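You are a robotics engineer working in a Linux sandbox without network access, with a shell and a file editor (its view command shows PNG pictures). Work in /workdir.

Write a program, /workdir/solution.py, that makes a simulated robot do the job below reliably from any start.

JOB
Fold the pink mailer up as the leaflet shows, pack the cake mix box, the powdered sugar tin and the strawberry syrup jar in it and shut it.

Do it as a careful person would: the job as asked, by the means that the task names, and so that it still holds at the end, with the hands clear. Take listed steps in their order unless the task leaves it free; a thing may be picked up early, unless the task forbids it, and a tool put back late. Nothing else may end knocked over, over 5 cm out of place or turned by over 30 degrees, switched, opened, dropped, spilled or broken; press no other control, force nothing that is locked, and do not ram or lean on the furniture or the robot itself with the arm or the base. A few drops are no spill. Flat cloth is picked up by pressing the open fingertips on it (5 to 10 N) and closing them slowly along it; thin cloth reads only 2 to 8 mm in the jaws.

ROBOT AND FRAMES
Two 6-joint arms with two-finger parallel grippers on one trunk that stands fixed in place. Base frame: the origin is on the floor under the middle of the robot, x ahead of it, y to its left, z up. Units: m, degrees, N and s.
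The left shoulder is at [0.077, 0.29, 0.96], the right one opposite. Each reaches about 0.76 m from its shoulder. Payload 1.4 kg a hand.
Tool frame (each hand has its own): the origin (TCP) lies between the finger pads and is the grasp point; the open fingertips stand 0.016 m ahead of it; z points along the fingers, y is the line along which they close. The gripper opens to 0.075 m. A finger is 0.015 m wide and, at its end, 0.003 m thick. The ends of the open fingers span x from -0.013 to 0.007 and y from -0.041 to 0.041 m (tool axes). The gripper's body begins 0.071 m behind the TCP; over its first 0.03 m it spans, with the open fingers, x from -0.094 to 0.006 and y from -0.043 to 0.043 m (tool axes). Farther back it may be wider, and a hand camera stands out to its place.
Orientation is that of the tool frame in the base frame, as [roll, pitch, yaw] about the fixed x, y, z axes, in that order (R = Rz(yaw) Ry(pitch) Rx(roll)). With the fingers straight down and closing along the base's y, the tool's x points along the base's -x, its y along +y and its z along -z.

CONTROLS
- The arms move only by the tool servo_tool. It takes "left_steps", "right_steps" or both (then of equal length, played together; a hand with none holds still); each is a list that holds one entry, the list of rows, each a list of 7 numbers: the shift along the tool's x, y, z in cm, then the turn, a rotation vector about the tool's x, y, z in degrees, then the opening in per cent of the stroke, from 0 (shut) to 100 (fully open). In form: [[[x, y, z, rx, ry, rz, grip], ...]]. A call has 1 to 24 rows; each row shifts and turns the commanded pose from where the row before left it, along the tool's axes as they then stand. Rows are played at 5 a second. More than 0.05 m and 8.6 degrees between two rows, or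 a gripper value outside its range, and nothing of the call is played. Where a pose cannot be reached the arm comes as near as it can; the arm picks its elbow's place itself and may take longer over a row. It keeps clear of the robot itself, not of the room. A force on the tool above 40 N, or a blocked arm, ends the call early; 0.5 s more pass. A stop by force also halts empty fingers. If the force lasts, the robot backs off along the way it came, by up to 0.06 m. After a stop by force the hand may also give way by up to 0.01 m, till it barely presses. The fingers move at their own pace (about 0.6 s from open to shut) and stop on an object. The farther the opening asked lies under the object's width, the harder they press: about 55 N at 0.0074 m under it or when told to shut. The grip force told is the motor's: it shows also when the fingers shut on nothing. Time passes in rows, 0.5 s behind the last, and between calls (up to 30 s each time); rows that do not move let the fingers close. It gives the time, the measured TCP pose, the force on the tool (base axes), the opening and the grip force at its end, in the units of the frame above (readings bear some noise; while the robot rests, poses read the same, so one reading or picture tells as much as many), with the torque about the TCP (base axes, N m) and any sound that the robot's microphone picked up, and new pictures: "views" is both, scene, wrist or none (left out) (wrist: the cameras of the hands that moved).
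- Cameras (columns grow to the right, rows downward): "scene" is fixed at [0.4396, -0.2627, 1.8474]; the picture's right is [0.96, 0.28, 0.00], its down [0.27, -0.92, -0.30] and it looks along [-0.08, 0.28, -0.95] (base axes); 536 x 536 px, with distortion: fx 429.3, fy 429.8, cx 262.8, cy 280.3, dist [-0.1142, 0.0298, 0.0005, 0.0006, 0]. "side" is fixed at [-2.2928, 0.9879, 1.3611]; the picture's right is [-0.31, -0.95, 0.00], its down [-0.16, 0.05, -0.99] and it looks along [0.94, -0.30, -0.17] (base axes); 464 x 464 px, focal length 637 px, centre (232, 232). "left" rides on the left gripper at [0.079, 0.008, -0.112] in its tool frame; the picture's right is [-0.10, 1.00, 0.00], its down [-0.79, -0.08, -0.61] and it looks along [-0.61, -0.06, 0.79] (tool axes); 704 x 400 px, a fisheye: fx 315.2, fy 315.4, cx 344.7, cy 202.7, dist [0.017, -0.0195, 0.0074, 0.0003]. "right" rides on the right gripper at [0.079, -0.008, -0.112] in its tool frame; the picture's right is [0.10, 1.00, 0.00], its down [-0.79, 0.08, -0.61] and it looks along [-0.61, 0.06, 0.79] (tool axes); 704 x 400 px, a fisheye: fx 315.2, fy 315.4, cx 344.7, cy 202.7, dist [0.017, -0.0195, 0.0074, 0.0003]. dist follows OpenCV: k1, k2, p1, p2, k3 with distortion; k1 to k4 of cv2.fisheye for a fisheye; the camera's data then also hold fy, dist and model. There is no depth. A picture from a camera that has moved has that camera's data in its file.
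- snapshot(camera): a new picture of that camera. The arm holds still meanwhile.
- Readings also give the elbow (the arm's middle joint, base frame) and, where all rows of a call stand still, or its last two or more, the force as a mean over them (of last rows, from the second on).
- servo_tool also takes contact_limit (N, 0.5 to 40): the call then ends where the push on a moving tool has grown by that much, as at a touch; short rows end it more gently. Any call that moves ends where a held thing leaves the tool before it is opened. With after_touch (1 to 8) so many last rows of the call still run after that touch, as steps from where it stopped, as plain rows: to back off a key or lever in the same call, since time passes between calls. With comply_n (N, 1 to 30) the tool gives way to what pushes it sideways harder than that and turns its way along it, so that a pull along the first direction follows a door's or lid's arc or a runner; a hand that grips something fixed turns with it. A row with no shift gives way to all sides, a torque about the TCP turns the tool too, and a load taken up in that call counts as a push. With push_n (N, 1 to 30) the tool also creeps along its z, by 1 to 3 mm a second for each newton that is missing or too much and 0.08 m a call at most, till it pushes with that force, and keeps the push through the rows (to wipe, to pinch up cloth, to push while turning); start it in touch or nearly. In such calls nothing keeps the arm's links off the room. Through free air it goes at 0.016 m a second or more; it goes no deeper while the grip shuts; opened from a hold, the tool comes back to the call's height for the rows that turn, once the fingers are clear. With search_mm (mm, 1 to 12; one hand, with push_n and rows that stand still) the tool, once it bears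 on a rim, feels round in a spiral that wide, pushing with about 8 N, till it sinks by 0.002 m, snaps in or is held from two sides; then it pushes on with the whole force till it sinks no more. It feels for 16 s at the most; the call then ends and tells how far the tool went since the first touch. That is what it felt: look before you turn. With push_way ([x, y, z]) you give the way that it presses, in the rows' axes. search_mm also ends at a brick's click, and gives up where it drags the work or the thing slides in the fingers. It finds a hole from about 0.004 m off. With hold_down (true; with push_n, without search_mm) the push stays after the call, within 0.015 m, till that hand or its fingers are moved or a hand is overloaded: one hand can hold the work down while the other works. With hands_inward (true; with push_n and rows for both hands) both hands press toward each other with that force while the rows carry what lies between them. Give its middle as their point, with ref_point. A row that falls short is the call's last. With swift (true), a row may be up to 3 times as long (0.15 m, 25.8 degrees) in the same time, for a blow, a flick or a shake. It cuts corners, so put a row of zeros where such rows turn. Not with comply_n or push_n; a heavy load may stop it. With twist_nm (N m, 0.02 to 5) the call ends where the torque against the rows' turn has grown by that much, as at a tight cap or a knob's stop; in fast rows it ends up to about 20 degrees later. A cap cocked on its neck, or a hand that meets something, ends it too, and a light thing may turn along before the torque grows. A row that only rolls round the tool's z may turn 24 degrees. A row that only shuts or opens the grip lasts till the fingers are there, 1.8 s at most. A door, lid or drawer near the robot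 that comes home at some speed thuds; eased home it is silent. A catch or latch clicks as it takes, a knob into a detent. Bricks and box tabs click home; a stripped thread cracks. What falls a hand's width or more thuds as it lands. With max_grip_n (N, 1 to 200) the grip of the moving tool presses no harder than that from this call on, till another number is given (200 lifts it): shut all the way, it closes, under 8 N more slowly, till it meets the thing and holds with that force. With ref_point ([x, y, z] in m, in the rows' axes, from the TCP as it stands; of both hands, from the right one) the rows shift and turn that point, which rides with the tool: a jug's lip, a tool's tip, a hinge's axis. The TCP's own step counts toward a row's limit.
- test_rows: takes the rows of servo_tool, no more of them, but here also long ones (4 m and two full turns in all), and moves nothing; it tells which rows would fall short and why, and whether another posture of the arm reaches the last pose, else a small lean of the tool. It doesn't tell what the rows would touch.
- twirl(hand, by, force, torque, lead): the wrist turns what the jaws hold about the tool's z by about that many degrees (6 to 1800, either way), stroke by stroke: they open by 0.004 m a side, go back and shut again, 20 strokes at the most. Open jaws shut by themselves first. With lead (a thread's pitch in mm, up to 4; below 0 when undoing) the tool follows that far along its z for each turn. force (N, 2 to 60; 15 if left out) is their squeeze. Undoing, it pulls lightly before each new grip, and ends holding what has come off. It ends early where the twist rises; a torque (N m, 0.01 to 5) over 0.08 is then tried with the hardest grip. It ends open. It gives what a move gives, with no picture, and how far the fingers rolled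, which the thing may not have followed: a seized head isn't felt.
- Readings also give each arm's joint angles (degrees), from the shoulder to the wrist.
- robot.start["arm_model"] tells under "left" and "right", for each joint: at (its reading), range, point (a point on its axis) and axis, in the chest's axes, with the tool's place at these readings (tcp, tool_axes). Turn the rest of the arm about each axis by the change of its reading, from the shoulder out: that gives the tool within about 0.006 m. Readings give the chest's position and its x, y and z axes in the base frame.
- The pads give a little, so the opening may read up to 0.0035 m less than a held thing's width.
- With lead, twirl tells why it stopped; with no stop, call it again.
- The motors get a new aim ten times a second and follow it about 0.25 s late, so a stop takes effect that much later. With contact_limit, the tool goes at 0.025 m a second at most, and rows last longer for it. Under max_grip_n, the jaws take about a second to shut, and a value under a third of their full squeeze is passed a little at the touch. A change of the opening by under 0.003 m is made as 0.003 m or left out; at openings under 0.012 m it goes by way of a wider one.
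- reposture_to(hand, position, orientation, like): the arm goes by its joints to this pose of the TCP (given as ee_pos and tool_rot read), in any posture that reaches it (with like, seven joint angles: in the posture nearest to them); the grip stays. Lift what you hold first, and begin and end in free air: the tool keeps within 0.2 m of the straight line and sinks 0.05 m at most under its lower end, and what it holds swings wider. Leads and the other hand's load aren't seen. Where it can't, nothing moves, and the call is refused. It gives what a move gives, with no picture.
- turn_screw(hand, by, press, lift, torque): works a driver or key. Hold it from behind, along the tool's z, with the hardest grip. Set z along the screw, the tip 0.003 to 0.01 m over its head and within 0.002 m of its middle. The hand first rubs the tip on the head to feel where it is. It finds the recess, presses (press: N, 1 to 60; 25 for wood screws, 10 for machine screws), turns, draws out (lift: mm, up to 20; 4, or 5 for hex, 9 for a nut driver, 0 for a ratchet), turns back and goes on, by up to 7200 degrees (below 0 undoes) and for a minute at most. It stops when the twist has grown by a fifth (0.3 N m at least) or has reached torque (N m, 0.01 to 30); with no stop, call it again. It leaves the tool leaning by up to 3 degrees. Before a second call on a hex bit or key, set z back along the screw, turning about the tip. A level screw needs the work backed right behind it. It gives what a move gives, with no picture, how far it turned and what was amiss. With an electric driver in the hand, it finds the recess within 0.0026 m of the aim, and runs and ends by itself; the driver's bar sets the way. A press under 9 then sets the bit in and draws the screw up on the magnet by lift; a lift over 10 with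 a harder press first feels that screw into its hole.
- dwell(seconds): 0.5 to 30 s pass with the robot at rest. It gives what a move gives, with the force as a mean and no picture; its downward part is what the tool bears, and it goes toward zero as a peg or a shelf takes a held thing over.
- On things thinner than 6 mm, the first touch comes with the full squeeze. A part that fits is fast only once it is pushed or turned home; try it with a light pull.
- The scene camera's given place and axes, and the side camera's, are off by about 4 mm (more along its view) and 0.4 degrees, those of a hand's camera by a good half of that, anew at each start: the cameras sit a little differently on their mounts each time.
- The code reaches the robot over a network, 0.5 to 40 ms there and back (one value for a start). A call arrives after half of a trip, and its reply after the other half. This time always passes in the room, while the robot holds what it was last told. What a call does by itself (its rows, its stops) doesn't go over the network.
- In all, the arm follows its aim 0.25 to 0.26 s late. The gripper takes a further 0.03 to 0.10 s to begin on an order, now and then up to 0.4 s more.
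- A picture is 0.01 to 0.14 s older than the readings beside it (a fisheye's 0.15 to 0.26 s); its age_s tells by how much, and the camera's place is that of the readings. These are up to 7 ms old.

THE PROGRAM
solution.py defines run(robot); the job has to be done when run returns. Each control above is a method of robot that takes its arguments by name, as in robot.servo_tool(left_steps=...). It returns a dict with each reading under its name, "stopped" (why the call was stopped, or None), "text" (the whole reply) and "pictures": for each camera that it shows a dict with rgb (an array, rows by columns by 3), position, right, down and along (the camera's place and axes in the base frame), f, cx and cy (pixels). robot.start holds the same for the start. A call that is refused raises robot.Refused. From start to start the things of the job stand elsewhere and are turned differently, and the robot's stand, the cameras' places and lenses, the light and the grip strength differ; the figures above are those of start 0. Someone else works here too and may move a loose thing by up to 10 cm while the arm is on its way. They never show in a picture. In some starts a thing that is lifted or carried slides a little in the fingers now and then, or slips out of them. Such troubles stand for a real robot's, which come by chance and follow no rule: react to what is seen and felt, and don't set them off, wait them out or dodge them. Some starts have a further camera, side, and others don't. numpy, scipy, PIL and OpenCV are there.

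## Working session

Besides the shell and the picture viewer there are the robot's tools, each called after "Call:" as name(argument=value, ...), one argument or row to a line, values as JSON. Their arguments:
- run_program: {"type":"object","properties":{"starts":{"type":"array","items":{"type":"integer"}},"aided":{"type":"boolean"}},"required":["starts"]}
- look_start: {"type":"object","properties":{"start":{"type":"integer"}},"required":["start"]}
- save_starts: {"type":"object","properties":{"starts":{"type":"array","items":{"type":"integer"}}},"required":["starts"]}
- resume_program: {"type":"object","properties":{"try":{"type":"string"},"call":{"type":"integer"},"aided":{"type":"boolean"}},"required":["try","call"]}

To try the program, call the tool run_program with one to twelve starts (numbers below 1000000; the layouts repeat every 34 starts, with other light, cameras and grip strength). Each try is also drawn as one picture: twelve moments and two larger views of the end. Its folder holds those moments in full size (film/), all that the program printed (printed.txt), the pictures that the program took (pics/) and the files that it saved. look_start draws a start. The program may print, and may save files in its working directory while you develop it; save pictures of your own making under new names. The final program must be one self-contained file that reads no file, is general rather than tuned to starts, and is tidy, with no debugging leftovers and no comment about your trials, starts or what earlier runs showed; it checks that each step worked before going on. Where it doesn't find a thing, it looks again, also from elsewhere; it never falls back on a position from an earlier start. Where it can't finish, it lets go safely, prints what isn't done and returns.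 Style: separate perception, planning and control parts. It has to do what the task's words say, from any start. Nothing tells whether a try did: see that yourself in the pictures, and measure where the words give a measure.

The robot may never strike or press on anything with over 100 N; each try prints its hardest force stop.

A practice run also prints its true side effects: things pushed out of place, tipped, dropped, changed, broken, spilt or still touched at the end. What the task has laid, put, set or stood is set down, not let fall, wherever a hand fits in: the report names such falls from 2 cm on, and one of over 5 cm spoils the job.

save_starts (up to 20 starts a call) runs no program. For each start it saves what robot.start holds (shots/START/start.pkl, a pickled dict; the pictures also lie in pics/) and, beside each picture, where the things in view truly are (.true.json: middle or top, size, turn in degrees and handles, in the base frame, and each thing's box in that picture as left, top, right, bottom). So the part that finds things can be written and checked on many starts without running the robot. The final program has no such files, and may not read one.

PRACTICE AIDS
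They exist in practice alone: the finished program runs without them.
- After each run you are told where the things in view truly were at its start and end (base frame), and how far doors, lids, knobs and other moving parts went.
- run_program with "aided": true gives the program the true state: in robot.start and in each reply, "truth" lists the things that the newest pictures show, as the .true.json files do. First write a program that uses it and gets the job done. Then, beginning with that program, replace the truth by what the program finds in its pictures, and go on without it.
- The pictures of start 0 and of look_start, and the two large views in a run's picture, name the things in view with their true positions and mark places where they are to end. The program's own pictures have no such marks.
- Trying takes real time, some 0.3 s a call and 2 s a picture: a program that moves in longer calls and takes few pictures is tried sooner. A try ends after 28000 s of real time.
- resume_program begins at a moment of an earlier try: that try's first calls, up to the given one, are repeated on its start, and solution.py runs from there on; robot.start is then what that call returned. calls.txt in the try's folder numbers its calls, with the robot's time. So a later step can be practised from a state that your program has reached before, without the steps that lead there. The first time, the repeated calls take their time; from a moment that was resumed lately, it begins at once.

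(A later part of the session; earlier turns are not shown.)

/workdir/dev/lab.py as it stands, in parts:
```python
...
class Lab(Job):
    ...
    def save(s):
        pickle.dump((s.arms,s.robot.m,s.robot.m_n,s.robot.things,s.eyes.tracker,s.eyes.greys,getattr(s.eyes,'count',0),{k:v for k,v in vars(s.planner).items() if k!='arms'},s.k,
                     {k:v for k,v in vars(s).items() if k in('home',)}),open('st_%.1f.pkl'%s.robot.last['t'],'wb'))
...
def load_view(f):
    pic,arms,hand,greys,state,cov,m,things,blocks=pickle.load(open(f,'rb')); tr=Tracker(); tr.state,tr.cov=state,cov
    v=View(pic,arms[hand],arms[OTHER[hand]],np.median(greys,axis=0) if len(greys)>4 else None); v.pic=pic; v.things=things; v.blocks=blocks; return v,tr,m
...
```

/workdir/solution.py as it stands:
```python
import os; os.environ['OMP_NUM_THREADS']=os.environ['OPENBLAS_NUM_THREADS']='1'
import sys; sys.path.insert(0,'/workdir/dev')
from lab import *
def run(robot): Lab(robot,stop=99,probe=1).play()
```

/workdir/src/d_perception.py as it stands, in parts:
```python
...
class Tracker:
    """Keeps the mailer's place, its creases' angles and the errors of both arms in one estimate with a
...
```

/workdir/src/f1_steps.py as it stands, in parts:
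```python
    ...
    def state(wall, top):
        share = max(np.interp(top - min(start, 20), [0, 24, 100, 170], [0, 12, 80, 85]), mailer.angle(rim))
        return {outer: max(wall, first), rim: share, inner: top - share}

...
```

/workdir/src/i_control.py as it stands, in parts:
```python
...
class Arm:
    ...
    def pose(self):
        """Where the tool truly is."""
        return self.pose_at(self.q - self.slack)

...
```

```bash
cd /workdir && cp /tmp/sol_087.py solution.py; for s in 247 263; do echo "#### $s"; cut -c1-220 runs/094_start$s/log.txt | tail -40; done
```

```text
#### 247
== 0 get_bearings[] t=0 call 0 cpu 0
   001  c(-57,181,19) d(-2,-5,0) | M(295,187,-71)
   005  d(-2,0,0) | 
   007  008r:0/0 | 
   find leaflet 008r 0.56 (589,482,-53,0)
   find board 008r 0.52 (638,-23,53,0)
   find cake 008r 0.85 (605,-86,-124,12) d(-3,-1)
   find tin 008r 0.65 (672,-19,53,12) d(-2,3)
   find jar 008r 0.88 (678,53,53,12) d(-22,-9)
!! 33.4  row 13: the arm would meet the other arm; short by 0.004 m and 0.0 degrees)
Stopped: a pose could not be reached. Not done: finding the things, creasing a side, raising the front wall, folding a back ear in, folding a front ear in, raising the back wall, rolling a side in, packing the goods, fol
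REALIGN left True (9,2)
REALIGN right True (11,2)
END t=39 M(295,187,-71.1) 
#### 263
== 0 get_bearings[] t=0 call 0 cpu 0
   001  c(-67,187,80) d(6,-1,1) | M(276,188,-11)
   007  008r:0/0 d(4,3,1) | 
   find leaflet 008r 0.57 (571,529,-57,0)
   find board 008r 0.50 (594,-86,58,0)
   find cake 008r 0.86 (643,-5,61,12) d(3,6)
   find tin 008r 0.71 (580,-75,58,12) d(1,4)
   find jar 008r 0.88 (562,-163,58,12) d(2,2)
!! 28.9  (row 9: the arm would meet the other arm; short by 0.008 m and 3.0 degrees)
Stopped: a pose could not be reached. Not done: finding the things, creasing a side, raising the front wall, folding a back ear in, folding a front ear in, raising the back wall, rolling a side in, packing the goods, fol
REALIGN left True (8,2)
REALIGN right True (19,2)
END t=35 M(276,188,-11.1) 
```

```bash
cd /workdir && sed -n '/== 11/,$p' runs/094_start261/log.txt | cut -c1-220 | tail -90
```

```text
   find cake 083r 0.89 (612,-15,147,-5) d(-2,5)
     taken  R e(0,-1,-1) F(-2,-3,0) w52.5 g13 | 
     put  R e(-7,8,13) F(0,-1,0) w52.2 g13 | 
   find cake 084r 0.85 (605,-18,149,0) d(-6,0)
 -762  fetchR cake 0.61 (95,212,11) cam-30 lean(36,-21) || (97,207,11) cam-31 lean(36,-22)
   find cake 085r 0.88 (609,-15,149,-4) d(-2,3)
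     taken  R e(1,-5,6) F(2,2,0) w52.5 g11 | 
     put  R e(-3,7,7) F(1,-1,-1) w52.5 g11 | 
   find cake 086r 0.83 (606,-18,147,0) d(-4,1)
 -806  fetchR cake 0.45 (97,213,11) cam-26 lean(22,-22) || (99,206,11) cam-26 lean(22,-22)
   find cake 087r 0.88 (608,-18,148,-6) d(-2,1)
     taken  R e(1,1,-2) F(-1,-3,0) w55.1 g9 | 
     put  R e(-3,3,6) F(2,0,2) w52.5 g11 | 
   find cake 088r 0.84 (599,-22,147,0) d(-7,-2)
 -858  packR cake 0.85 (101,205,11) cam-31 lean(27,-16) || (-32,8,14) cam-90 lean(0,-32)
   find cake 089r 0.88 (605,-16,147,-5) d(-1,4)
     taken  R e(5,12,-5) F(-1,-2,-2) w52.2 g13 | 
     put  R e(-3,3,3) F(1,-2,0) w52.2 g13 | 
   find cake 092r 1.43 (402,127,90,3) d(-5,-1)
794 s: done with packing the goods, transfer, transfer, transfer, transfer, transfer
== 12 pack[] t=794 call 917 cpu 92
   find tin 093r 0.75 (704,-239,-31,12) d(-10,0)
 -921  packR tin 0.92 (321,321,23) cam-89 lean(1,-42) || (32,36,14) cam-90 lean(0,-42)
   find tin 094r 0.74 (710,-238,-31,7) d(-4,1)
     taken  R e(7,6,10) F(0,0,0) w52.5 g12 | 
   095  li-3 | 
     put  R e(-2,1,3) F(-1,1,0) w52.5 g12 | 
   find tin 097r 0.78 (429,62,-31,3) d(-4,2)
839 s: done with packing the goods, transfer
== 13 pack[] t=839 call 972 cpu 94
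   find jar 098r 0.61 (755,-267,-31,12) d(-45,-11)
 -976  fetchR jar 0.83 (351,372,41) cam-99 lean(-9,-54) || (200,149,29) cam-28 lean(48,-26)
   find jar 099r 0.48 (804,-258,-31,-8) d(4,-2)
!! 858.5 row 2 (right hand): the arm was blocked (hand on something outside)
858 s: transfer broke off: stopped in row 2 (right hand): the arm was blocked (hand on something outside); the commanded pose is now the measured one
REALIGN right True (2,0)
   find jar 100r 0.69 (801,-257,-31,-8) d(1,-1)
   find jar 100r 0.57 (732,-267,-31,12) d(-68,-11)
 -1008  fetchR jar 0.83 (354,348,39) cam-109 lean(-17,-47) || (179,165,27) cam-7 lean(50,-6)
   find jar 101r 0.59 (800,-257,-31,-7) d(0,-1)
     taken  R e(-37,-29,-11) F(0,1,4) w0.0 g0 | 
886 s: transfer broke off: the jaws missed the jar
   find jar 102r 0.70 (802,-255,-31,-7) d(0,1)
   find jar 102r 0.58 (735,-265,-31,12) d(-67,-9)
 -1047  fetchR jar 0.79 (347,351,39) cam-79 lean(9,-49) || (180,168,27) cam-27 lean(45,-23)
   find jar 103r 0.62 (801,-256,-31,-5) d(-1,0)
     taken  R e(-35,-18,-15) F(0,-1,3) w0.0 g26 | 
912 s: transfer broke off: the jaws missed the jar
   find jar 104r 0.68 (791,-258,-31,-5) d(-11,-2)
   find jar 104r 0.58 (736,-258,-31,12) d(-66,-2)
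 -1085  fetchR jar 0.64 (343,352,39) cam-99 lean(-8,-49) || (180,168,27) cam-27 lean(45,-23)
   find jar 105r 0.61 (805,-258,-31,-8) d(3,-2)
     taken  R e(-35,-23,-9) F(1,1,4) w0.0 g39 | 
938 s: transfer broke off: the jaws missed the jar
   find jar 106r 0.66 (800,-257,-31,-8) d(-3,0)
   find jar 106r 0.52 (732,-259,-31,12) d(-71,-2)
 -1123  fetchR jar 0.72 (345,347,39) cam-109 lean(-17,-47) || (179,165,27) cam-7 lean(50,-6)
   find jar 107r 0.59 (805,-259,-31,-7) d(2,-2)
958 s: transfer broke off: a finger came down on the jar
   find jar 108r 0.68 (808,-256,-31,-7) d(5,1)
   find jar 108r 0.57 (736,-267,-31,12) d(-67,-10)
 -1153  fetchR jar 0.71 (349,352,39) cam-79 lean(9,-49) || (179,165,27) cam-7 lean(50,-6)
   find jar 109r 0.59 (798,-260,-31,-6) d(-5,-3)
     taken  R e(-33,-22,5) F(-1,-1,0) w0.0 g25 | 
984 s: transfer broke off: the jaws missed the jar
   find jar 110r 0.66 (795,-259,-31,-6) d(-8,-2)
   find jar 110r 0.55 (736,-259,-31,12) d(-67,-2)
 -1193  fetchR jar 0.67 (338,352,41) cam-59 lean(28,-47) || (199,142,29) cam12 lean(54,11)
   find jar 111r 0.56 (803,-258,-31,-6) d(0,-1)
     taken  R e(-36,-18,21) F(0,0,1) w0.0 g39 | 
1011 s: transfer broke off: the jaws missed the jar
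   find jar 112r 0.68 (805,-259,-31,-6) d(2,-2)
   find jar 112r 0.59 (741,-260,-31,12) d(-62,-3)
 -1231  fetchR jar 0.71 (342,357,41) cam-79 lean(10,-54) || (199,142,29) cam12 lean(54,11)
   find jar 113r 0.55 (800,-259,-31,-6) d(-3,-2)
1030 s: transfer broke off: a finger came down on the jar
   find jar 114r 0.68 (803,-258,-31,-6) d(0,-1)
   find jar 114r 0.57 (742,-260,-31,12) d(-61,-3)
 -1261  fetchR jar 0.68 (343,359,41) cam-89 lean(1,-55) || (200,149,29) cam-28 lean(48,-26)
   find jar 115r 0.54 (799,-259,-31,-5) d(-4,-2)
1048 s: transfer broke off: a finger came down on the jar
   find jar 116r 0.67 (790,-260,-31,-5) d(-13,-3)
   find jar 116r 0.55 (735,-260,-31,12) d(-68,-3)
 -1291  fetchR jar 0.67 (347,352,41) cam-109 lean(-18,-52) || (199,142,29) cam12 lean(54,11)
   find jar 117r 0.53 (800,-258,-31,-6) d(-3,-1)
1067 s: transfer broke off: a finger came down on the jar
   find jar 118r 0.67 (798,-257,-31,-6) d(-4,0)
   find jar 118r 0.56 (737,-267,-31,12) d(-65,-10)
Stopped: the jar could not be packed. Not done: packing the goods, folding a wing, shutting the lid, putting the board back
END t=1076 M(404,90,-91.6) l.frea=90 fr=89 l.ou=90 l.ri=94 l.in=86 l.baea=90 r.frea=90 ba=89 r.ou=90 r.ri=93 r.baea=90 r.in=86
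```

```bash
cd /workdir && tail -12 runs/094_start247/calls.txt | cut -c1-200; grep -h "find jar" runs/094_start*/log.txt | awk '{print $3,$4,$5,$6}' | grep -v ",12)" | head -60 | column -c 200; cat src/e_eyes.py; cat dev/lab.py | sed -n 1,200p
```

```text
21 23.2 s test_rows
22 28.0 s servo_tool
23 28.0 s test_rows
24 29.3 s servo_tool
25 29.3 s snapshot
26 29.4 s snapshot
27 30.2 s test_rows
28 33.4 s servo_tool
29 33.5 s test_rows
30 37.6 s servo_tool
31 38.4 s reposture_to
32 39.1 s reposture_to
# ---------------------------------------------------------------------------------------------
# Perception: looking
# ---------------------------------------------------------------------------------------------

SURE = 0.42     # the quality from which a thing counts as found


class Eyes:
    """Takes pictures with the hands' cameras, and keeps what the arms and the planner know up to date."""

    def __init__(self, rig, planner):
        self.rig, self.planner, self.tracker = rig, planner, Tracker()
        self.greys = {hand: [] for hand in HANDS}
        self.publish()

    def view(self, hand, picture=None):
        arms, greys = self.rig.arms, self.greys[hand]
        view = View(picture or self.rig.picture(hand), arms[hand], arms[OTHER[hand]], np.median(greys, axis=0) if len(greys) > 4 else None)
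        greys += [view.grey] * (len(greys) <= 4)
        return view

    def publish(self):
        for hand, arm in self.rig.arms.items():
            arm.recalibrate(self.tracker.state[Tracker.ERRORS[hand]])
        self.planner.mailer = self.tracker.mailer()
        for block in self.planner.blocks:
            if block.packed is not None:
                block.pose = self.planner.mailer.pose @ block.packed

    def expect(self, angles, doubt):
        for name, angle in angles.items():
            self.tracker.bent(name, angle, doubt)
        self.publish()

    def pushed(self, shift_by, turn_by, bend_by=0.0, pose=None):
        self.tracker.shaken(shift_by, turn_by, bend_by, pose)
        self.publish()

    def follow(self, views, loose=(), reach=130):
        """Corrects what is known of the mailer; tells whether the views show it within `reach` of where it was."""
        self.tracker.shaken(0.3, 0.1, 0.1)
        seen = self.tracker.correct(views, loose, reach)
        self.publish()
        return seen

    def decide(self, views, cases):
        """Follows the mailer on each of several assumptions about its creases, and keeps what the views bear out best."""
        results = []
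        for angles in cases:
            tracker = deepcopy(self.tracker)
            for name, angle in angles.items():
                tracker.bent(name, angle, 8)
            tracker.correct(views)
            found, due = tracker.support(views)
            results.append((found - 0.55 * due, tracker))
        self.tracker = max(results, key=lambda r: r[0])[1]
        self.publish()

    def discover(self, views):
        """Seeks the flat blank anywhere in front of the robot."""
        self.tracker = Tracker()
        seen = self.tracker.correct(views, (), 350, 180)
        self.publish()
        return seen

    def find(self, block, views, reach, spin, rise=0):
        """Seeks a thing round where it was; if the views show it, it is noted there. Gives the quality,
        with an allowance for a thing in the box, whose walls shade and hide a part of it."""
        found, quality = max((find_block(block, view, reach, spin, self.tracker.random, rise) for view in views), key=lambda f: f[1], default=(block, 0))
        quality *= 1.7 if block.name in PLACES and self.planner.mailer.holds(found) else 1
        if quality > SURE:
            block.pose = found.pose
        return quality

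    def take_stock(self, views):
        """Seeks the leaflet and the board, and the goods on that."""
        mailer = self.planner.mailer
        leaflet, board = LEAFLET.at(mailer.pose @ shift(y=450)), BOARD.at(BOARD.pose)
        qualities = {leaflet: self.find(leaflet, [view.without(mailer) for view in views], 320, 55), board: self.find(board, views, 400, 90)}
        self.planner.blocks = [block for block, quality in qualities.items() if quality > SURE]
        if qualities[board] > SURE:
            self.find_goods(GOODS, views)

    def find_goods(self, goods, views):
        """Seeks goods on the board; gives those that the views do not show."""
        board, missing = self.planner.block('board'), []
        for good in goods:
            sought = good.at(board.pose @ shift(z=board.size[2]))
            if self.find(sought, views, 135, 180) <= SURE:
                missing.append(good)
            elif good.name in [block.name for block in self.planner.blocks]:
                self.planner.block(good.name).pose = sought.pose
            else:
                self.planner.blocks.append(sought)
        return missing

    def mark_table(self):
        """Notes the part of the table that things are seen to stand on."""
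        feet = [apply(self.planner.mailer.pose, RIM_POINT)] + [block.corners() for block in self.planner.blocks]
        self.planner.table = ConvexHull(np.vstack(feet)[:, :2]).equations
import sys,os,pickle,glob,time,traceback
sys.path[:0]=['/workdir/dev','/workdir/tools']
for f in sorted(glob.glob('/workdir/src/*.py')): exec(compile(open(f).read(),f,'exec'))
from PIL import Image
np.set_printoptions(precision=1,suppress=True,linewidth=190)
TN={'front wall':'front','back wall':'back','lid':'lid','front flap':'flap','flap':'flap','lid flap':'flap','tuck flap':'flap'}
for s_,n_ in((1,'right'),(-1,'left')):
    for a_,b_ in(('front ear',)*2,('back ear',)*2,('outer wall','outer'),('wall top','rim'),('inner wall','inner'),('lid wing','wing'),('wing','wing')): TN[n_+' '+a_]=(b_,s_)
def vec(v): return '('+','.join('%.0f'%x for x in v).replace('-0','0')+')'
def short(n): return n[:2] if isinstance(n,str) else 'lr'[n[1]>0]+'.'+''.join(w[:2] for w in n[0].split())
def true_mailer(things,old=None):
    T={t['name'].replace('pink mailer ',''):t for t in things}; ang=dict(old.angles) if old else {}
    for k,t in T.items():
        if 'now' in t: ang[TN[k]]=t['now']
    A=[];B=[]
    for k,v in{'front wall':(0,-66.5),'back wall':(0,66.5),'right outer wall':(108.2,0),'left outer wall':(-108.2,0),'pink mailer':(0,0)}.items():
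        if k in T: A.append(v); B.append(np.array(T[k].get('pivot',T[k]['centre'])[:2])*1000)
    if len(A)<2: return Mailer(old.pose,ang) if old else None
    A=np.array(A);B=np.array(B);a=A-A.mean(0);b=B-B.mean(0)
    th=np.degrees(np.arctan2((a[:,0]*b[:,1]-a[:,1]*b[:,0]).sum(),(a*b).sum()))
    return Mailer(frame(rz(th),[*(B.mean(0)-rz(th)[:2,:2]@A.mean(0)),740]),ang)
def describe(m): return 'M(%.0f,%.0f,%.1f) '%(*m.pose[:2,3],heading(m.pose))+' '.join('%s=%.0f'%(short(k),v) for k,v in m.angles.items() if abs(v)>1.5)
class Tap:
    """wraps robot: keeps truth, numbers calls, saves pictures with state"""
    def __init__(s,robot): s.r=robot; s.start=robot.start; s.Refused=robot.Refused; s.m=None; s.n=s.m_n=0; s.things={}; s.rig=None; s.note(robot.start)
    def note(s,r):
        if 't' in r: s.last=r
        if r.get('truth'):
            s.m=true_mailer(r['truth'],s.m); s.things.update({t['name']:t for t in r['truth']})
    def __getattr__(s,k):
        def f(**a):
            r=getattr(s.r,k)(**a); s.n+=1; s.m_n=s.n if k=='servo_tool' else s.m_n; s.note(r) if k!='test_rows' else 0
            if k=='test_rows' and 'row ' in r['text'][6:] and 'short' in r['text']: print('!?',s.last['t'],*[l[:1]+' '+l[l.find('(row'):][:85] for l in r['text'].split('\n') if 'short' in l])
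            if k!='test_rows':
                if r['stopped'] or 'short' in r['text']: print('!!',r['t'],(r['stopped'] or '').split(';')[0][11:],*[l[-75:] for l in r['text'].split('\n') if 'short' in l])
            for l in r['text'].split('\n'):
                if any(k in l.lower() for k in('sound','hear','click','thud','microph')): print('    %.1f'%s.last['t'],k[:4],l)
            return r
        return f
class LabEyes(Eyes):
    def view(s,hand,picture=None):
        picture=picture or s.rig.picture(hand); v=Eyes.view(s,hand,picture); s.count=getattr(s,'count',0)+1; v.tag='%03d%s'%(s.count,hand[0]); t=s.rig.robot
        pickle.dump((picture,s.rig.arms,hand,s.greys[hand],s.tracker.state,s.tracker.cov,t.m,t.things,s.planner.blocks),open('v_%s.pkl'%v.tag,'wb')); return v
    def tell(s,tag,views,ok,before):
        m,t=s.planner.mailer,s.rig.robot.m; o=[]; c=place_of(m.pose)-before
        sup=[(v.tag,*s.tracker.support([v])) for v in views]; o+=['%s:%d/%d'%x for x in sup if not ok or x[1]<.8*x[2] or x[2]<40]
        if np.abs(c*(1,1,2)).max()>7: o.append('c'+vec(c))
        if t:
            d=place_of(m.pose)-place_of(t.pose)
            if np.abs((d-getattr(s,'d',99))*(1,1,2)).max()>4: s.d=d; o.append('d'+vec(d))
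            e={n:m.angle(n)-t.angle(n) for n in NAMES[1:]}
            for k in SIDES: e['inner',k]+=e.pop(('rim',k))
            o+=['%s%+.0f'%(short(n),x) for n,x in e.items() if abs(x)>2.5+2*(kind(n)=='inner')]
        news=s.job.news(None if t else m)
        if o or news or not ok: print('  ',views[0].tag[:3],'' if ok else 'FAILED',*o,'|',news)
    def follow(s,views,loose=(),reach=130):
        b=place_of(s.planner.mailer.pose); ok=Eyes.follow(s,views,loose,reach); s.tell('look',views,ok,b); return ok
    def discover(s,views):
        b=place_of(s.planner.mailer.pose); ok=Eyes.discover(s,views); s.tell('discover',views,ok,b); return ok
    def find(s,block,views,*a):
        b=place_of(block.pose); q=Eyes.find(s,block,views,*a); t=[t for n,t in s.rig.robot.things.items() if block.name in n.split() and 'centre' in t]
        print('   find',block.name,views[-1].tag,'%.2f'%q,vec(np.r_[place_of(block.pose),block.pose[2,3]-740]),*['d'+vec(block.pose[:2,3]-1000*np.array(t['centre'][:2])) for t in t[:1]]); return q
class Lab(Job):
    def __init__(s,robot,run=None,call=0,stop=99,probe=True,pre=''):
        sys.stdout=open('log.txt','w',buffering=1); s.robot=Tap(robot); s.pre=pre; s.stop,s.probe,s.seen,s.first,s.clock=stop,probe,[],0,time.process_time()
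        Job.__init__(s,Rig(s.robot)); s.eyes=LabEyes(s.rig,s.planner); s.eyes.job=s; s.rig.trace=lambda h,x: s.note('  x'+vec(x),s.mailer.pose,h,truth=s.probe>1)
        if run:
            t=robot.start['t']; f=min(glob.glob('/workdir/runs/%s*/st_*.pkl'%run),key=lambda f:abs(float(f.split('st_')[-1][:-4])-t))
            arms,s.robot.m,s.robot.n,s.robot.things,s.eyes.tracker,s.eyes.greys,s.eyes.count,pl,s.first,more=pickle.load(open(f,'rb')); print('resume',t,f[-13:],'step',s.first)
            s.robot.n=s.robot.m_n=call or s.robot.n; s.eyes.tracker.locked=getattr(s.eyes.tracker,'locked',set()); s.arms.update(arms); vars(s.planner).update(pl); vars(s).update(more); s.eyes.publish()
    def save(s):
        pickle.dump((s.arms,s.robot.m,s.robot.m_n,s.robot.things,s.eyes.tracker,s.eyes.greys,getattr(s.eyes,'count',0),{k:v for k,v in vars(s.planner).items() if k!='arms'},s.k,
                     {k:v for k,v in vars(s).items() if k in('home',)}),open('st_%.1f.pkl'%s.robot.last['t'],'wb'))
    def begin(s,k,step,args):
        s.k=k; s.save(); print('== %d %s%s t=%.0f call %d cpu %.0f'%(k,step.__name__,args,s.robot.last['t'],s.robot.m_n,time.process_time()-s.clock))
        if k>=s.stop: raise SystemExit
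    def attempt(s,move,*a):
        s.save(); print(' -%d'%s.robot.m_n,end=''); return Job.attempt(s,move,*a)
    def play(s):
        try: s.made,s.shunned,s.k=[],[],s.first; exec(s.pre,globals(),{'s':s}); s.work(s.first)
        except SystemExit: pass
        except Exception: print(traceback.format_exc()[-900:])
        print('END t=%.0f'%s.robot.last['t'],describe(s.robot.m) if s.robot.m else '')
    def news(s,m=None):
        m=m or s.robot.m; o=[]; seen=s.seen=s.seen or {'p':0}
        if np.abs((place_of(m.pose)-seen['p'])*(1,1,2)).max()>3.5: seen['p']=place_of(m.pose); o.append('M'+vec(seen['p']))
        for n in NAMES[1:]:
            if abs(m.angle(n)-seen.get(n,0))>1.6: seen[n]=m.angle(n); o.append('%s=%.0f'%(short(n),seen[n]))
        return ' '.join(o)
    def note(s,tag,*a,truth=0):
        if not a or isinstance(a[0],Way): return print(' ',tag,' || '.join(show(s.planner,w) for w in a))
        if truth and s.probe and s.robot.m: s.robot.snapshot(camera='scene')
        if s.probe>2: print('pic',s.robot.n+1); s.robot.snapshot(camera=a[1])
        F,o=a[0],''
        for h in a[1:]:
            r=s.arms[h]; o+=' %s e%s F%s w%.1f g%.0f'%(h[0].upper(),vec(-r.miss()@F[:3,:3]),vec(r.force@F[:3,:3]),r.width,s.robot.last[h+'_grip_force'])
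        print('    ',tag,o,'|',s.news() if s.robot.m else '',*(['%.1f/%.1f/%.1f'%(s.robot.m.angle(('outer',k)),s.robot.m.angle(('rim',k)),sum(s.robot.m.angle((n,k)) for n in('outer','rim','inner'))) for k in [SIDES[HANDS.index(a[1])]*-1]] if truth>1 and s.robot.m else []))
def load_view(f):
    pic,arms,hand,greys,state,cov,m,things,blocks=pickle.load(open(f,'rb')); tr=Tracker(); tr.state,tr.cov=state,cov
    v=View(pic,arms[hand],arms[OTHER[hand]],np.median(greys,axis=0) if len(greys)>4 else None); v.pic=pic; v.things=things; v.blocks=blocks; return v,tr,m
def guarded(f):
    def run(robot):
        try: f(robot)
        except Exception: print(traceback.format_exc()[-700:])
    return run
def fake(x,y,yaw,angles={}):
    arms={}
    for h in HANDS:
        T=PARKED[h].pose; arms[h]=Arm(h,{h+'_tool_rot':Rotation.from_matrix(T[:3,:3]).as_euler('xyz',degrees=True),h+'_ee_pos':T[:3,3]/1000,h+'_force':[0,0,0],h+'_gripper_width':0})
    p=Planner(arms); p.mailer=Mailer(frame(rz(yaw),(x,y,740)),dict(angles)); return p
def show(p,w):
    T=inverse(p.mailer.pose)@w.pose; z=-T[:3,2]; t=np.degrees(np.arccos(z[2])); return '%s cam%.0f lean%s'%(vec(apply(T,w.at)),heading(T),vec(z[:2]/max(np.hypot(*z[:2]),1e-9)*t))
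def why(p,hand,ways):
    """worst joint room, plate gap and nearest panel"""
    o=[]
    for i,w in enumerate(ways):
        st=Stance(p.arms[hand],w); q=np.degrees(p.arms[hand].joints(w.pose)[0]); m=p.mailer.bent(w.angles)
        c=st.clearance(m,p.blocks,w.touch,1); who=''
        if c<12:
            hp=hand_points(w.width); pts=np.vstack([apply(w.pose,hp),st.true[HAND_BALLS:]]); rad=np.r_[np.zeros(len(hp)),RADII[HAND_BALLS:]]; b=(1e9,'')
            for k,(n,F) in enumerate(m.frames().items()):
                l=apply(inverse(F),pts); g=np.hypot((l[:,:2]@EDGES[k][:,:2].T+EDGES[k][:,2]).max(1).clip(0),l[:,2]-1.5)-rad
                if n in w.touch or (w.touch and F[2,2]>.99 and abs(F[2,3]-740)<10): g[:2*len(FINGER)]=1e9
                j=g.argmin(); b=min(b,(g[j],short(n)+':'+(str(hp[j].astype(int).tolist()).replace(' ','') if j<len(hp) else 'B%d'%(j-len(hp)+HAND_BALLS))))
            who='%.0f'%c+(b[1] if b[0]-3<c+.5 else 'table')
        j=np.minimum(q-np.degrees(LOW),np.degrees(HIGH)-q).argmin()
        e=('j%d=%.0f/r%.0f'%(j,q[j],st.room) if st.room<7 else 'plate%.1f'%st.ease() if st.ease()<1 else '')
        if e or who: o.append('%d[%s %s]'%(i,e,who))
    return ' '.join(o)
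def why2(p,hand,ways,other):
    b=Stance(p.arms[OTHER[hand]],other); o=[]
    for i,w in enumerate(ways):
        a=Stance(p.arms[hand],w); g=np.minimum(cdist(a.read,b.read),cdist(a.true,b.true))-RADII[:,None]-RADII
        if g.min()<12: o.append('%d[%.0f %d-%d]'%(i,g.min(),*np.unravel_index(g.argmin(),g.shape)))
    return ' '.join(o)bash: column: command not found
```

```bash
cd /workdir && for s in 244 251 252 255 257 260 262 265 266; do echo "$s: $(grep "find jar" runs/094_start$s/log.txt | awk '{print $4,$5,$6}' | tr '\n' ';' | cut -c1-330)"; done; grep -n "def find_block" -B2 -A62 src/d_perception.py; grep -n "Block(" src/*.py
```

```text
244: 0.84 (542,-166,51,12) d(-13,0);0.85 (550,-164,-129,12) d(-5,2);0.58 (558,-170,-128,12) d(3,-4);0.87 (549,-162,-129,12) d(-6,4);0.91 (548,-164,-129,12) d(-7,2);0.91 (557,-163,-129,4) d(2,3);1.46 (350,53,-107,3) d(-4,2);
251: 0.88 (673,6,34,12) d(-3,-8);0.88 (673,5,34,12) d(-3,-9);0.08 (613,-63,35,12) d(-63,-77);0.90 (673,-2,35,12) d(-3,-16);0.22 (612,-62,35,12) d(-64,-75);0.91 (670,-2,35,12) d(-6,-15);0.90 (632,-14,35,12) d(-8,-12);0.91 (638,-15,35,12) d(-2,-13);0.91 (642,-12,35,7) d(2,-10);0.93 (523,-122,51,12) d(-3,-11);0.91 (523,-119,51,7) d(-3,-
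252: 0.87 (542,-116,0,12) d(-8,-2);0.91 (548,-113,-1,12) d(-2,1);0.88 (549,-115,-1,12) d(-1,-1);0.83 (547,-117,-1,12) d(-3,-3);0.90 (549,-116,-1,12) d(-1,-2);0.52 (552,-112,-1,6) d(2,2);1.51 (350,32,-89,3) d(-2,-1);
255: 0.84 (709,-21,74,12) d(-20,4);0.83 (713,-17,78,12) d(-16,8);0.64 (726,-20,74,12) d(-3,5);0.66 (721,-15,75,12) d(-8,10);0.86 (725,-13,75,12) d(-4,12);0.69 (686,-31,74,12) d(-10,7);0.89 (687,-32,74,12) d(-9,6);0.64 (692,-25,74,9) d(-4,13);0.88 (539,-78,145,0) d(-4,9);0.88 (544,-75,145,-4) d(1,12);1.30 (347,30,111,3) d(-5,6);
257: 0.85 (695,-54,75,12) d(-30,-11);0.84 (695,-58,75,12) d(-30,-15);0.85 (711,-63,75,12) d(-14,-20);0.47 (724,-59,75,12) d(-1,-16);0.87 (710,-59,75,12) d(-15,-16);0.61 (704,-54,75,5) d(-21,-11);0.90 (589,-100,81,0) d(-12,-10);0.85 (598,-95,81,-6) d(-3,-5);1.40 (409,94,47,3) d(-5,-4);
260: 0.86 (582,-314,-81,12) d(-14,-3);0.86 (584,-313,99,12) d(-12,-2);0.09 (557,-233,100,12) d(-39,78);0.73 (585,-316,100,12) d(-11,-5);0.09 (559,-233,100,12) d(-37,78);0.68 (587,-315,100,12) d(-9,-4);0.87 (584,-316,100,12) d(-12,-5);0.87 (594,-317,100,4) d(-2,-6);1.54 (350,60,152,3) d(-2,0);
262: 0.87 (575,-207,-17,12) d(-13,-7);0.88 (583,-203,-16,12) d(-5,-3);0.85 (583,-205,-16,12) d(-5,-5);0.81 (585,-203,-16,12) d(-3,-3);0.89 (585,-202,-16,12) d(-3,-2);0.90 (588,-201,-16,7) d(0,-1);1.48 (347,-6,30,3) d(-3,-2);
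265: 0.90 (499,-293,-60,12) d(10,7);0.90 (491,-296,-60,12) d(2,4);0.94 (500,-300,-60,12) d(11,0);0.93 (496,-298,-60,12) d(7,2);0.88 (494,-302,-60,12) d(5,-2);0.88 (497,-301,-60,10) d(8,-1);0.91 (401,-19,49,0) d(5,2);0.91 (402,-19,49,-4) d(6,2);1.49 (381,155,9,3) d(2,3);
266: 0.84 (554,-64,-22,12) d(-1,11);0.84 (555,-63,-21,12) d(0,12);0.86 (552,-64,-20,12) d(-3,11);0.84 (552,-62,-20,12) d(-3,13);0.90 (554,-61,-20,12) d(-1,14);0.88 (557,-57,-20,6) d(2,18);0.89 (405,-2,-49,0) d(2,5);0.83 (404,0,-49,0) d(1,7);0.89 (406,1,-52,0) d(2,7);0.86 (405,1,-52,1) d(1,7);0.88 (405,0,-51,0) d(2,6);0.91 (404,7,-51,
427-
428-
429:def find_block(block, view, reach, spin, random, rise=0):
430-    """Seeks a thing by its colours round where it was, and then lays its edges onto those in the picture; for that,
431-    it may lie about `rise` higher or lower. Gives the thing, and how well the view shows it there (about 1 if in full)."""
432-    z, marks, camera, eye = block.pose[2, 3], marks_of(block), inverse(view.camera()), view.camera()[:3, 3]
433-    maps = {name: cv2.blur(view.colour(name), (3, 3)) for name in {m[0] for m in marks}}
434-
435-    def posed(places):
436-        """Poses for places (x, y, heading) that go on along the line of sight till they are higher by their fourth number."""
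437-        poses = poses_of(places[:, :3], z)
438-        rays = eye - poses[:, :3, 3] - (0, 0, block.size[2] / 2)
439-        poses[:, :3, 3] += rays * places[:, 3:] / rays[:, 2:]
440-        return poses
441-
442-    def likeness(places):
443-        poses, score, full = camera @ posed(places), 0, 0
444-        for name, weight, points, normals in marks:
445-            local = carried(poses, points)
446-            facing = ramp(((carried(poses, points + normals) - local) * unit(local)).sum(-1), -0.1, -0.35)
447-            score = score + weight * (read_map(maps[name], view.project(local)) * facing).mean(1)
448-            full = full + max(weight, 0) * facing.mean(1)
449-        return score / np.maximum(full, 0.8)
450-
451-    scale = np.array([1, 1, 0 if block.round else 1, 0])
452-    count = int(np.clip(300 + 60 * reach ** 2 / block.size[0] ** 2 * (1 if block.round else 1 + spin / 30), 0, 6000))
453-    places = np.r_[place_of(block.pose), 0] + random.uniform(-1, 1, (count, 4)) * (reach, reach, spin, 0) * scale
454-    places[::2, 2] += 180 * (block.name == 'cake')
455-    place = climb(likeness, places, np.outer((.3, .12, .05), (block.size[0], block.size[0], 60, 0) * scale), random, 16)
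456-    quality = likeness(place[None])[0]
457-    if block.name != 'leaflet' and quality > 0.2:
458-        image, (one, other) = np.log(view.rgb + 0.08), edge_pairs(block, view, posed(place[None])[0])
459-
460-        def sharpness(places):
461-            a, b = (view.project(carried(camera @ posed(places), points)) for points in (one, other))
462-            step = np.linalg.norm(read_map(image, a) - read_map(image, b), axis=-1)
463-            return ((step / (step + 0.5) * read_map(view.free, a) * read_map(view.free, b)).mean(1) + 0.3 * likeness(places) -
464-                    0.004 * (places[:, 3] / max(rise, 1)) ** 2)
465-
466-        scale = scale + (0, 0, 0, rise / 3)
467-        place = climb(sharpness, place + random.normal(0, 3, (600, 4)) * scale, np.outer((1.5, .8, .4, .25), scale), random, 8)
468-    return block.at(posed(place[None])[0]), quality
469-
470-
471-def edge_pairs(block, view, pose):
472-    """Pairs of points that a view shows on the two sides of a thing's edges."""
473-    eye = apply(inverse(pose), view.camera()[:3, 3])
474-    pairs = []
475-    if block.round:
476-        flanks = np.array([side * unit(np.cross(eye, (0, 0, 1))) for side in SIDES]).repeat(8, 0)
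477-        points = flanks * block.size[0] / 2 + np.outer(np.tile(np.linspace(5, 25, 8), 2), (0, 0, 1))
478-        pairs.append([points + way * flanks * 1.3 * np.linalg.norm(eye) / view.focal[0] for way in SIDES])
479-    for height in [block.size[2], 0] + [LID_FOOT] * (block.name == 'jar'):
480-        points, normals = block.ring(height)
481-        rays = points - eye
482-        across = unit(np.cross(np.cross(normals, (0, 0, 1)), rays)) * 1.3 * np.linalg.norm(rays, axis=1)[:, None] / view.focal[0]
483-        shown = ((normals * unit(rays)).sum(1) < -0.1) | (height == block.size[2])
484-        pairs.append(np.array([points + across, points - across])[:, shown])
485-    return np.concatenate(pairs, axis=1)
src/c_mailer.py:109:        return Block(self.name, pose, self.size, self.round)
src/c_mailer.py:126:BOARD = Block('board', shift(560, -200, TABLE), (260, 160, 12))
src/c_mailer.py:127:GOODS = [Block('cake', np.eye(4), (54, 105, 28)), Block('tin', np.eye(4), (55, 55, 28), True), Block('jar', np.eye(4), (45, 45, 43), True)]
src/c_mailer.py:128:LEAFLET = Block('leaflet', frame(rz(-70), (750, 350, TABLE)), (424, 170, 265))
```

```bash
cd /workdir && cat > /tmp/j1.py <<'E'
import sys; sys.path.insert(0,'/workdir/dev')
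from lab import *
import cv2
ims=[]
for tag in ('098r','099r','100r','101r'):
    v,tr,m=load_view('runs/094_start261/v_%s.pkl'%tag)
    im=np.ascontiguousarray(v.pic['rgb']).copy()
    for n,t in v.things.items():
        if 'jar' in n or 'board' in n:
            c=np.array(t['centre'])*1000; print(tag,n,c,t.get('size'))
    jar=[b for b in v.blocks if b.name=='jar'][0]
    print(' cam',v.pose[:3,3] if hasattr(v,'pose') else vars(v).keys())
    ims.append(im)
Image.fromarray(np.vstack([np.hstack(ims[:2]),np.hstack(ims[2:])])).save('/tmp/j1.png')
print(np.array(tr.state[Tracker.ERRORS['right']]))
E
python3 /tmp/j1.py; grep -n "class View" -A75 src/d_perception.py
```

```text
098r strawberry syrup jar [ 800. -256.  773.] [0.045, 0.045, 0.043]
098r small goods board [ 717. -224.  746.] [0.16, 0.26, 0.012]
 cam dict_keys(['arm', 'q', 'width', 'mount', 'focal', 'centre', 'lens', 'free', 'grey', 'rgb', 'pink', 'contrast', 'pic', 'things', 'blocks'])
099r strawberry syrup jar [ 800. -256.  773.] [0.045, 0.045, 0.043]
099r small goods board [ 717. -224.  746.] [0.16, 0.26, 0.012]
 cam dict_keys(['arm', 'q', 'width', 'mount', 'focal', 'centre', 'lens', 'free', 'grey', 'rgb', 'pink', 'contrast', 'pic', 'things', 'blocks'])
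100r strawberry syrup jar [ 800. -256.  773.] [0.045, 0.045, 0.043]
100r small goods board [ 717. -224.  746.] [0.16, 0.26, 0.012]
 cam dict_keys(['arm', 'q', 'width', 'mount', 'focal', 'centre', 'lens', 'free', 'grey', 'rgb', 'pink', 'contrast', 'pic', 'things', 'blocks'])
101r strawberry syrup jar [ 800. -256.  773.] [0.045, 0.045, 0.043]
101r small goods board [ 717. -224.  746.] [0.16, 0.26, 0.012]
 cam dict_keys(['arm', 'q', 'width', 'mount', 'focal', 'centre', 'lens', 'free', 'grey', 'rgb', 'pink', 'contrast', 'pic', 'things', 'blocks'])
[-0.   0.   0.   0.   0.  -0.   2.2  1.7  3.4 -0.1  1.4 -7.9 -0.1 -0.  -0. ]
37:class View:
38-    """A picture from a hand's camera, with the arm's readings and the maps that are made from it."""
39-
40-    def __init__(self, picture, arm, other, grey=None):
41-        self.arm, self.q, self.width = arm, arm.q - arm.slack, arm.width
42-        u, _, vt = np.linalg.svd(np.array([picture[axis] for axis in ('right', 'down', 'along')]).T)
43-        self.mount = inverse(forward(arm.hand, arm.q)) @ frame(u @ vt, 1000 * np.array(picture['position']))
44-        self.focal, self.centre = np.array([picture['f'], picture['fy']]), np.array([picture['cx'], picture['cy']])
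45-        self.lens = np.r_[np.array(picture['dist'])[::-1], 1]
46-        rgb = cv2.GaussianBlur(picture['rgb'].astype(np.float32), (0, 0), 0.8) + 2
47-        self.free = self._unhidden(rgb.shape[:2], other)
48-        shown = (rgb[self.free > 0] if self.free.mean() > 0.02 else rgb.reshape(-1, 3))[::7]
49-        level = np.percentile(shown.max(-1), 80)
50-        bright = shown[shown[:, 1] >= 0.4 * np.percentile(shown[:, 1], 80)]
51-        self.grey = find_grey(np.log(bright[:, ::2] / bright[:, 1:2]), grey)
52-        self.rgb = rgb / (level * np.exp([self.grey[0], 0, self.grey[1]])).astype(np.float32)
53-        red, green, blue = self.rgb.transpose(2, 0, 1)
54-        magenta = np.maximum(red - green + 0.8 * (blue - green), 0)
55-        self.pink = ramp(magenta / (red + 0.15), 0.07, 0.19) * ramp(blue / green, 0.92, 1.0) * ramp(red / green, 3.2, 2.4)
56-        self.contrast = magenta / np.maximum(cv2.dilate(magenta, np.ones((9, 9))), 0.08)
57-
58-    def _unhidden(self, shape, other):
59-        """1 where the picture shows the room, 0 where the lens ends or the robot is in the way."""
60-        free = np.zeros(shape, np.float32)
61-        cv2.circle(free, (shape[1] // 2, shape[0] // 2), shape[1] // 2 - 12, 1, -1)
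62-        for arm in (self.arm, other):
63-            for part in np.split(hand_points(arm.width), [len(FINGER), 2 * len(FINGER)]) + [arm.load]:
64-                self._blank(free, apply(arm.pose(), part))
65-        body = balls(links(other.hand, other.q + other.offsets), other.width) + other.base_error
66-        local = apply(inverse(self.camera()), np.vstack([body, PLATE[:, :3]]))
67-        for centre, far, radius in zip(self.project(local), np.linalg.norm(local, axis=1), np.r_[RADII, PLATE[:, 3]]):
68-            cv2.circle(free, tuple(centre.astype(int).tolist()), int(self.focal[0] * (radius + 6) / far), 0, -1)
69-        return free
70-
71-    def _blank(self, free, points):
72-        local = apply(inverse(self.camera()), points)
73-        if (local[:, 2] > 0).any():
74-            hull = cv2.convexHull(self.project(local[local[:, 2] > 0]).astype(np.int32))
75-            cv2.fillConvexPoly(free, hull, 0)
76-            cv2.polylines(free, [hull], True, 0, 24)
77-
78-    def without(self, mailer):
79-        """The same view, with the mailer blanked out."""
80-        view = copy(self)
81-        view.free = self.free.copy()
82-        for k, F in enumerate(mailer.frames().values()):
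83-            view._blank(view.free, apply(F, RIM_POINT[RIM_PANEL == k]))
84-        return view
85-
86-    def camera(self, errors=None):
87-        errors = self.arm.errors if errors is None else errors
88-        return self.arm.pose_at(self.q, errors) @ self.mount @ frame(turn(errors[12:]), errors[9:12])
89-
90-    def project(self, local):
91-        """Pixels of points that are given in the camera's frame."""
92-        radius = np.hypot(local[..., 0], local[..., 1]) + 1e-9
93-        angle = np.arctan2(radius, local[..., 2])
94-        bent = angle * np.polyval(self.lens, np.minimum(angle, 1.3) ** 2)
95-        return local[..., :2] * (bent / radius)[..., None] * self.focal + self.centre
96-
97-    def pixels(self, points):
98-        return self.project(apply(inverse(self.camera()), points))
99-
100-    def colour(self, name):
101-        """How well each pixel fits a colour."""
102-        if name == 'pink':
103-            return self.pink * self.free
104-        hue, spread, least, most = COLOURS[name]
105-        red, blue = np.log(self.rgb[..., ::2] / self.rgb[..., 1:2]).transpose(2, 0, 1)
106-        off, saturation = wrap(np.degrees(np.arctan2(-blue, red)) - hue), np.hypot(red, blue)
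107-        return (np.exp(-0.5 * (off / spread) ** 2) * ramp(saturation, least - 0.4 * abs(least), least) *
108-                ramp(saturation, 1.2 * most + 0.04, most) * self.free)
109-
110-
111-# ---------------------------------------------------------------------------------------------
112-# Perception: the mailer and the arms' errors
```

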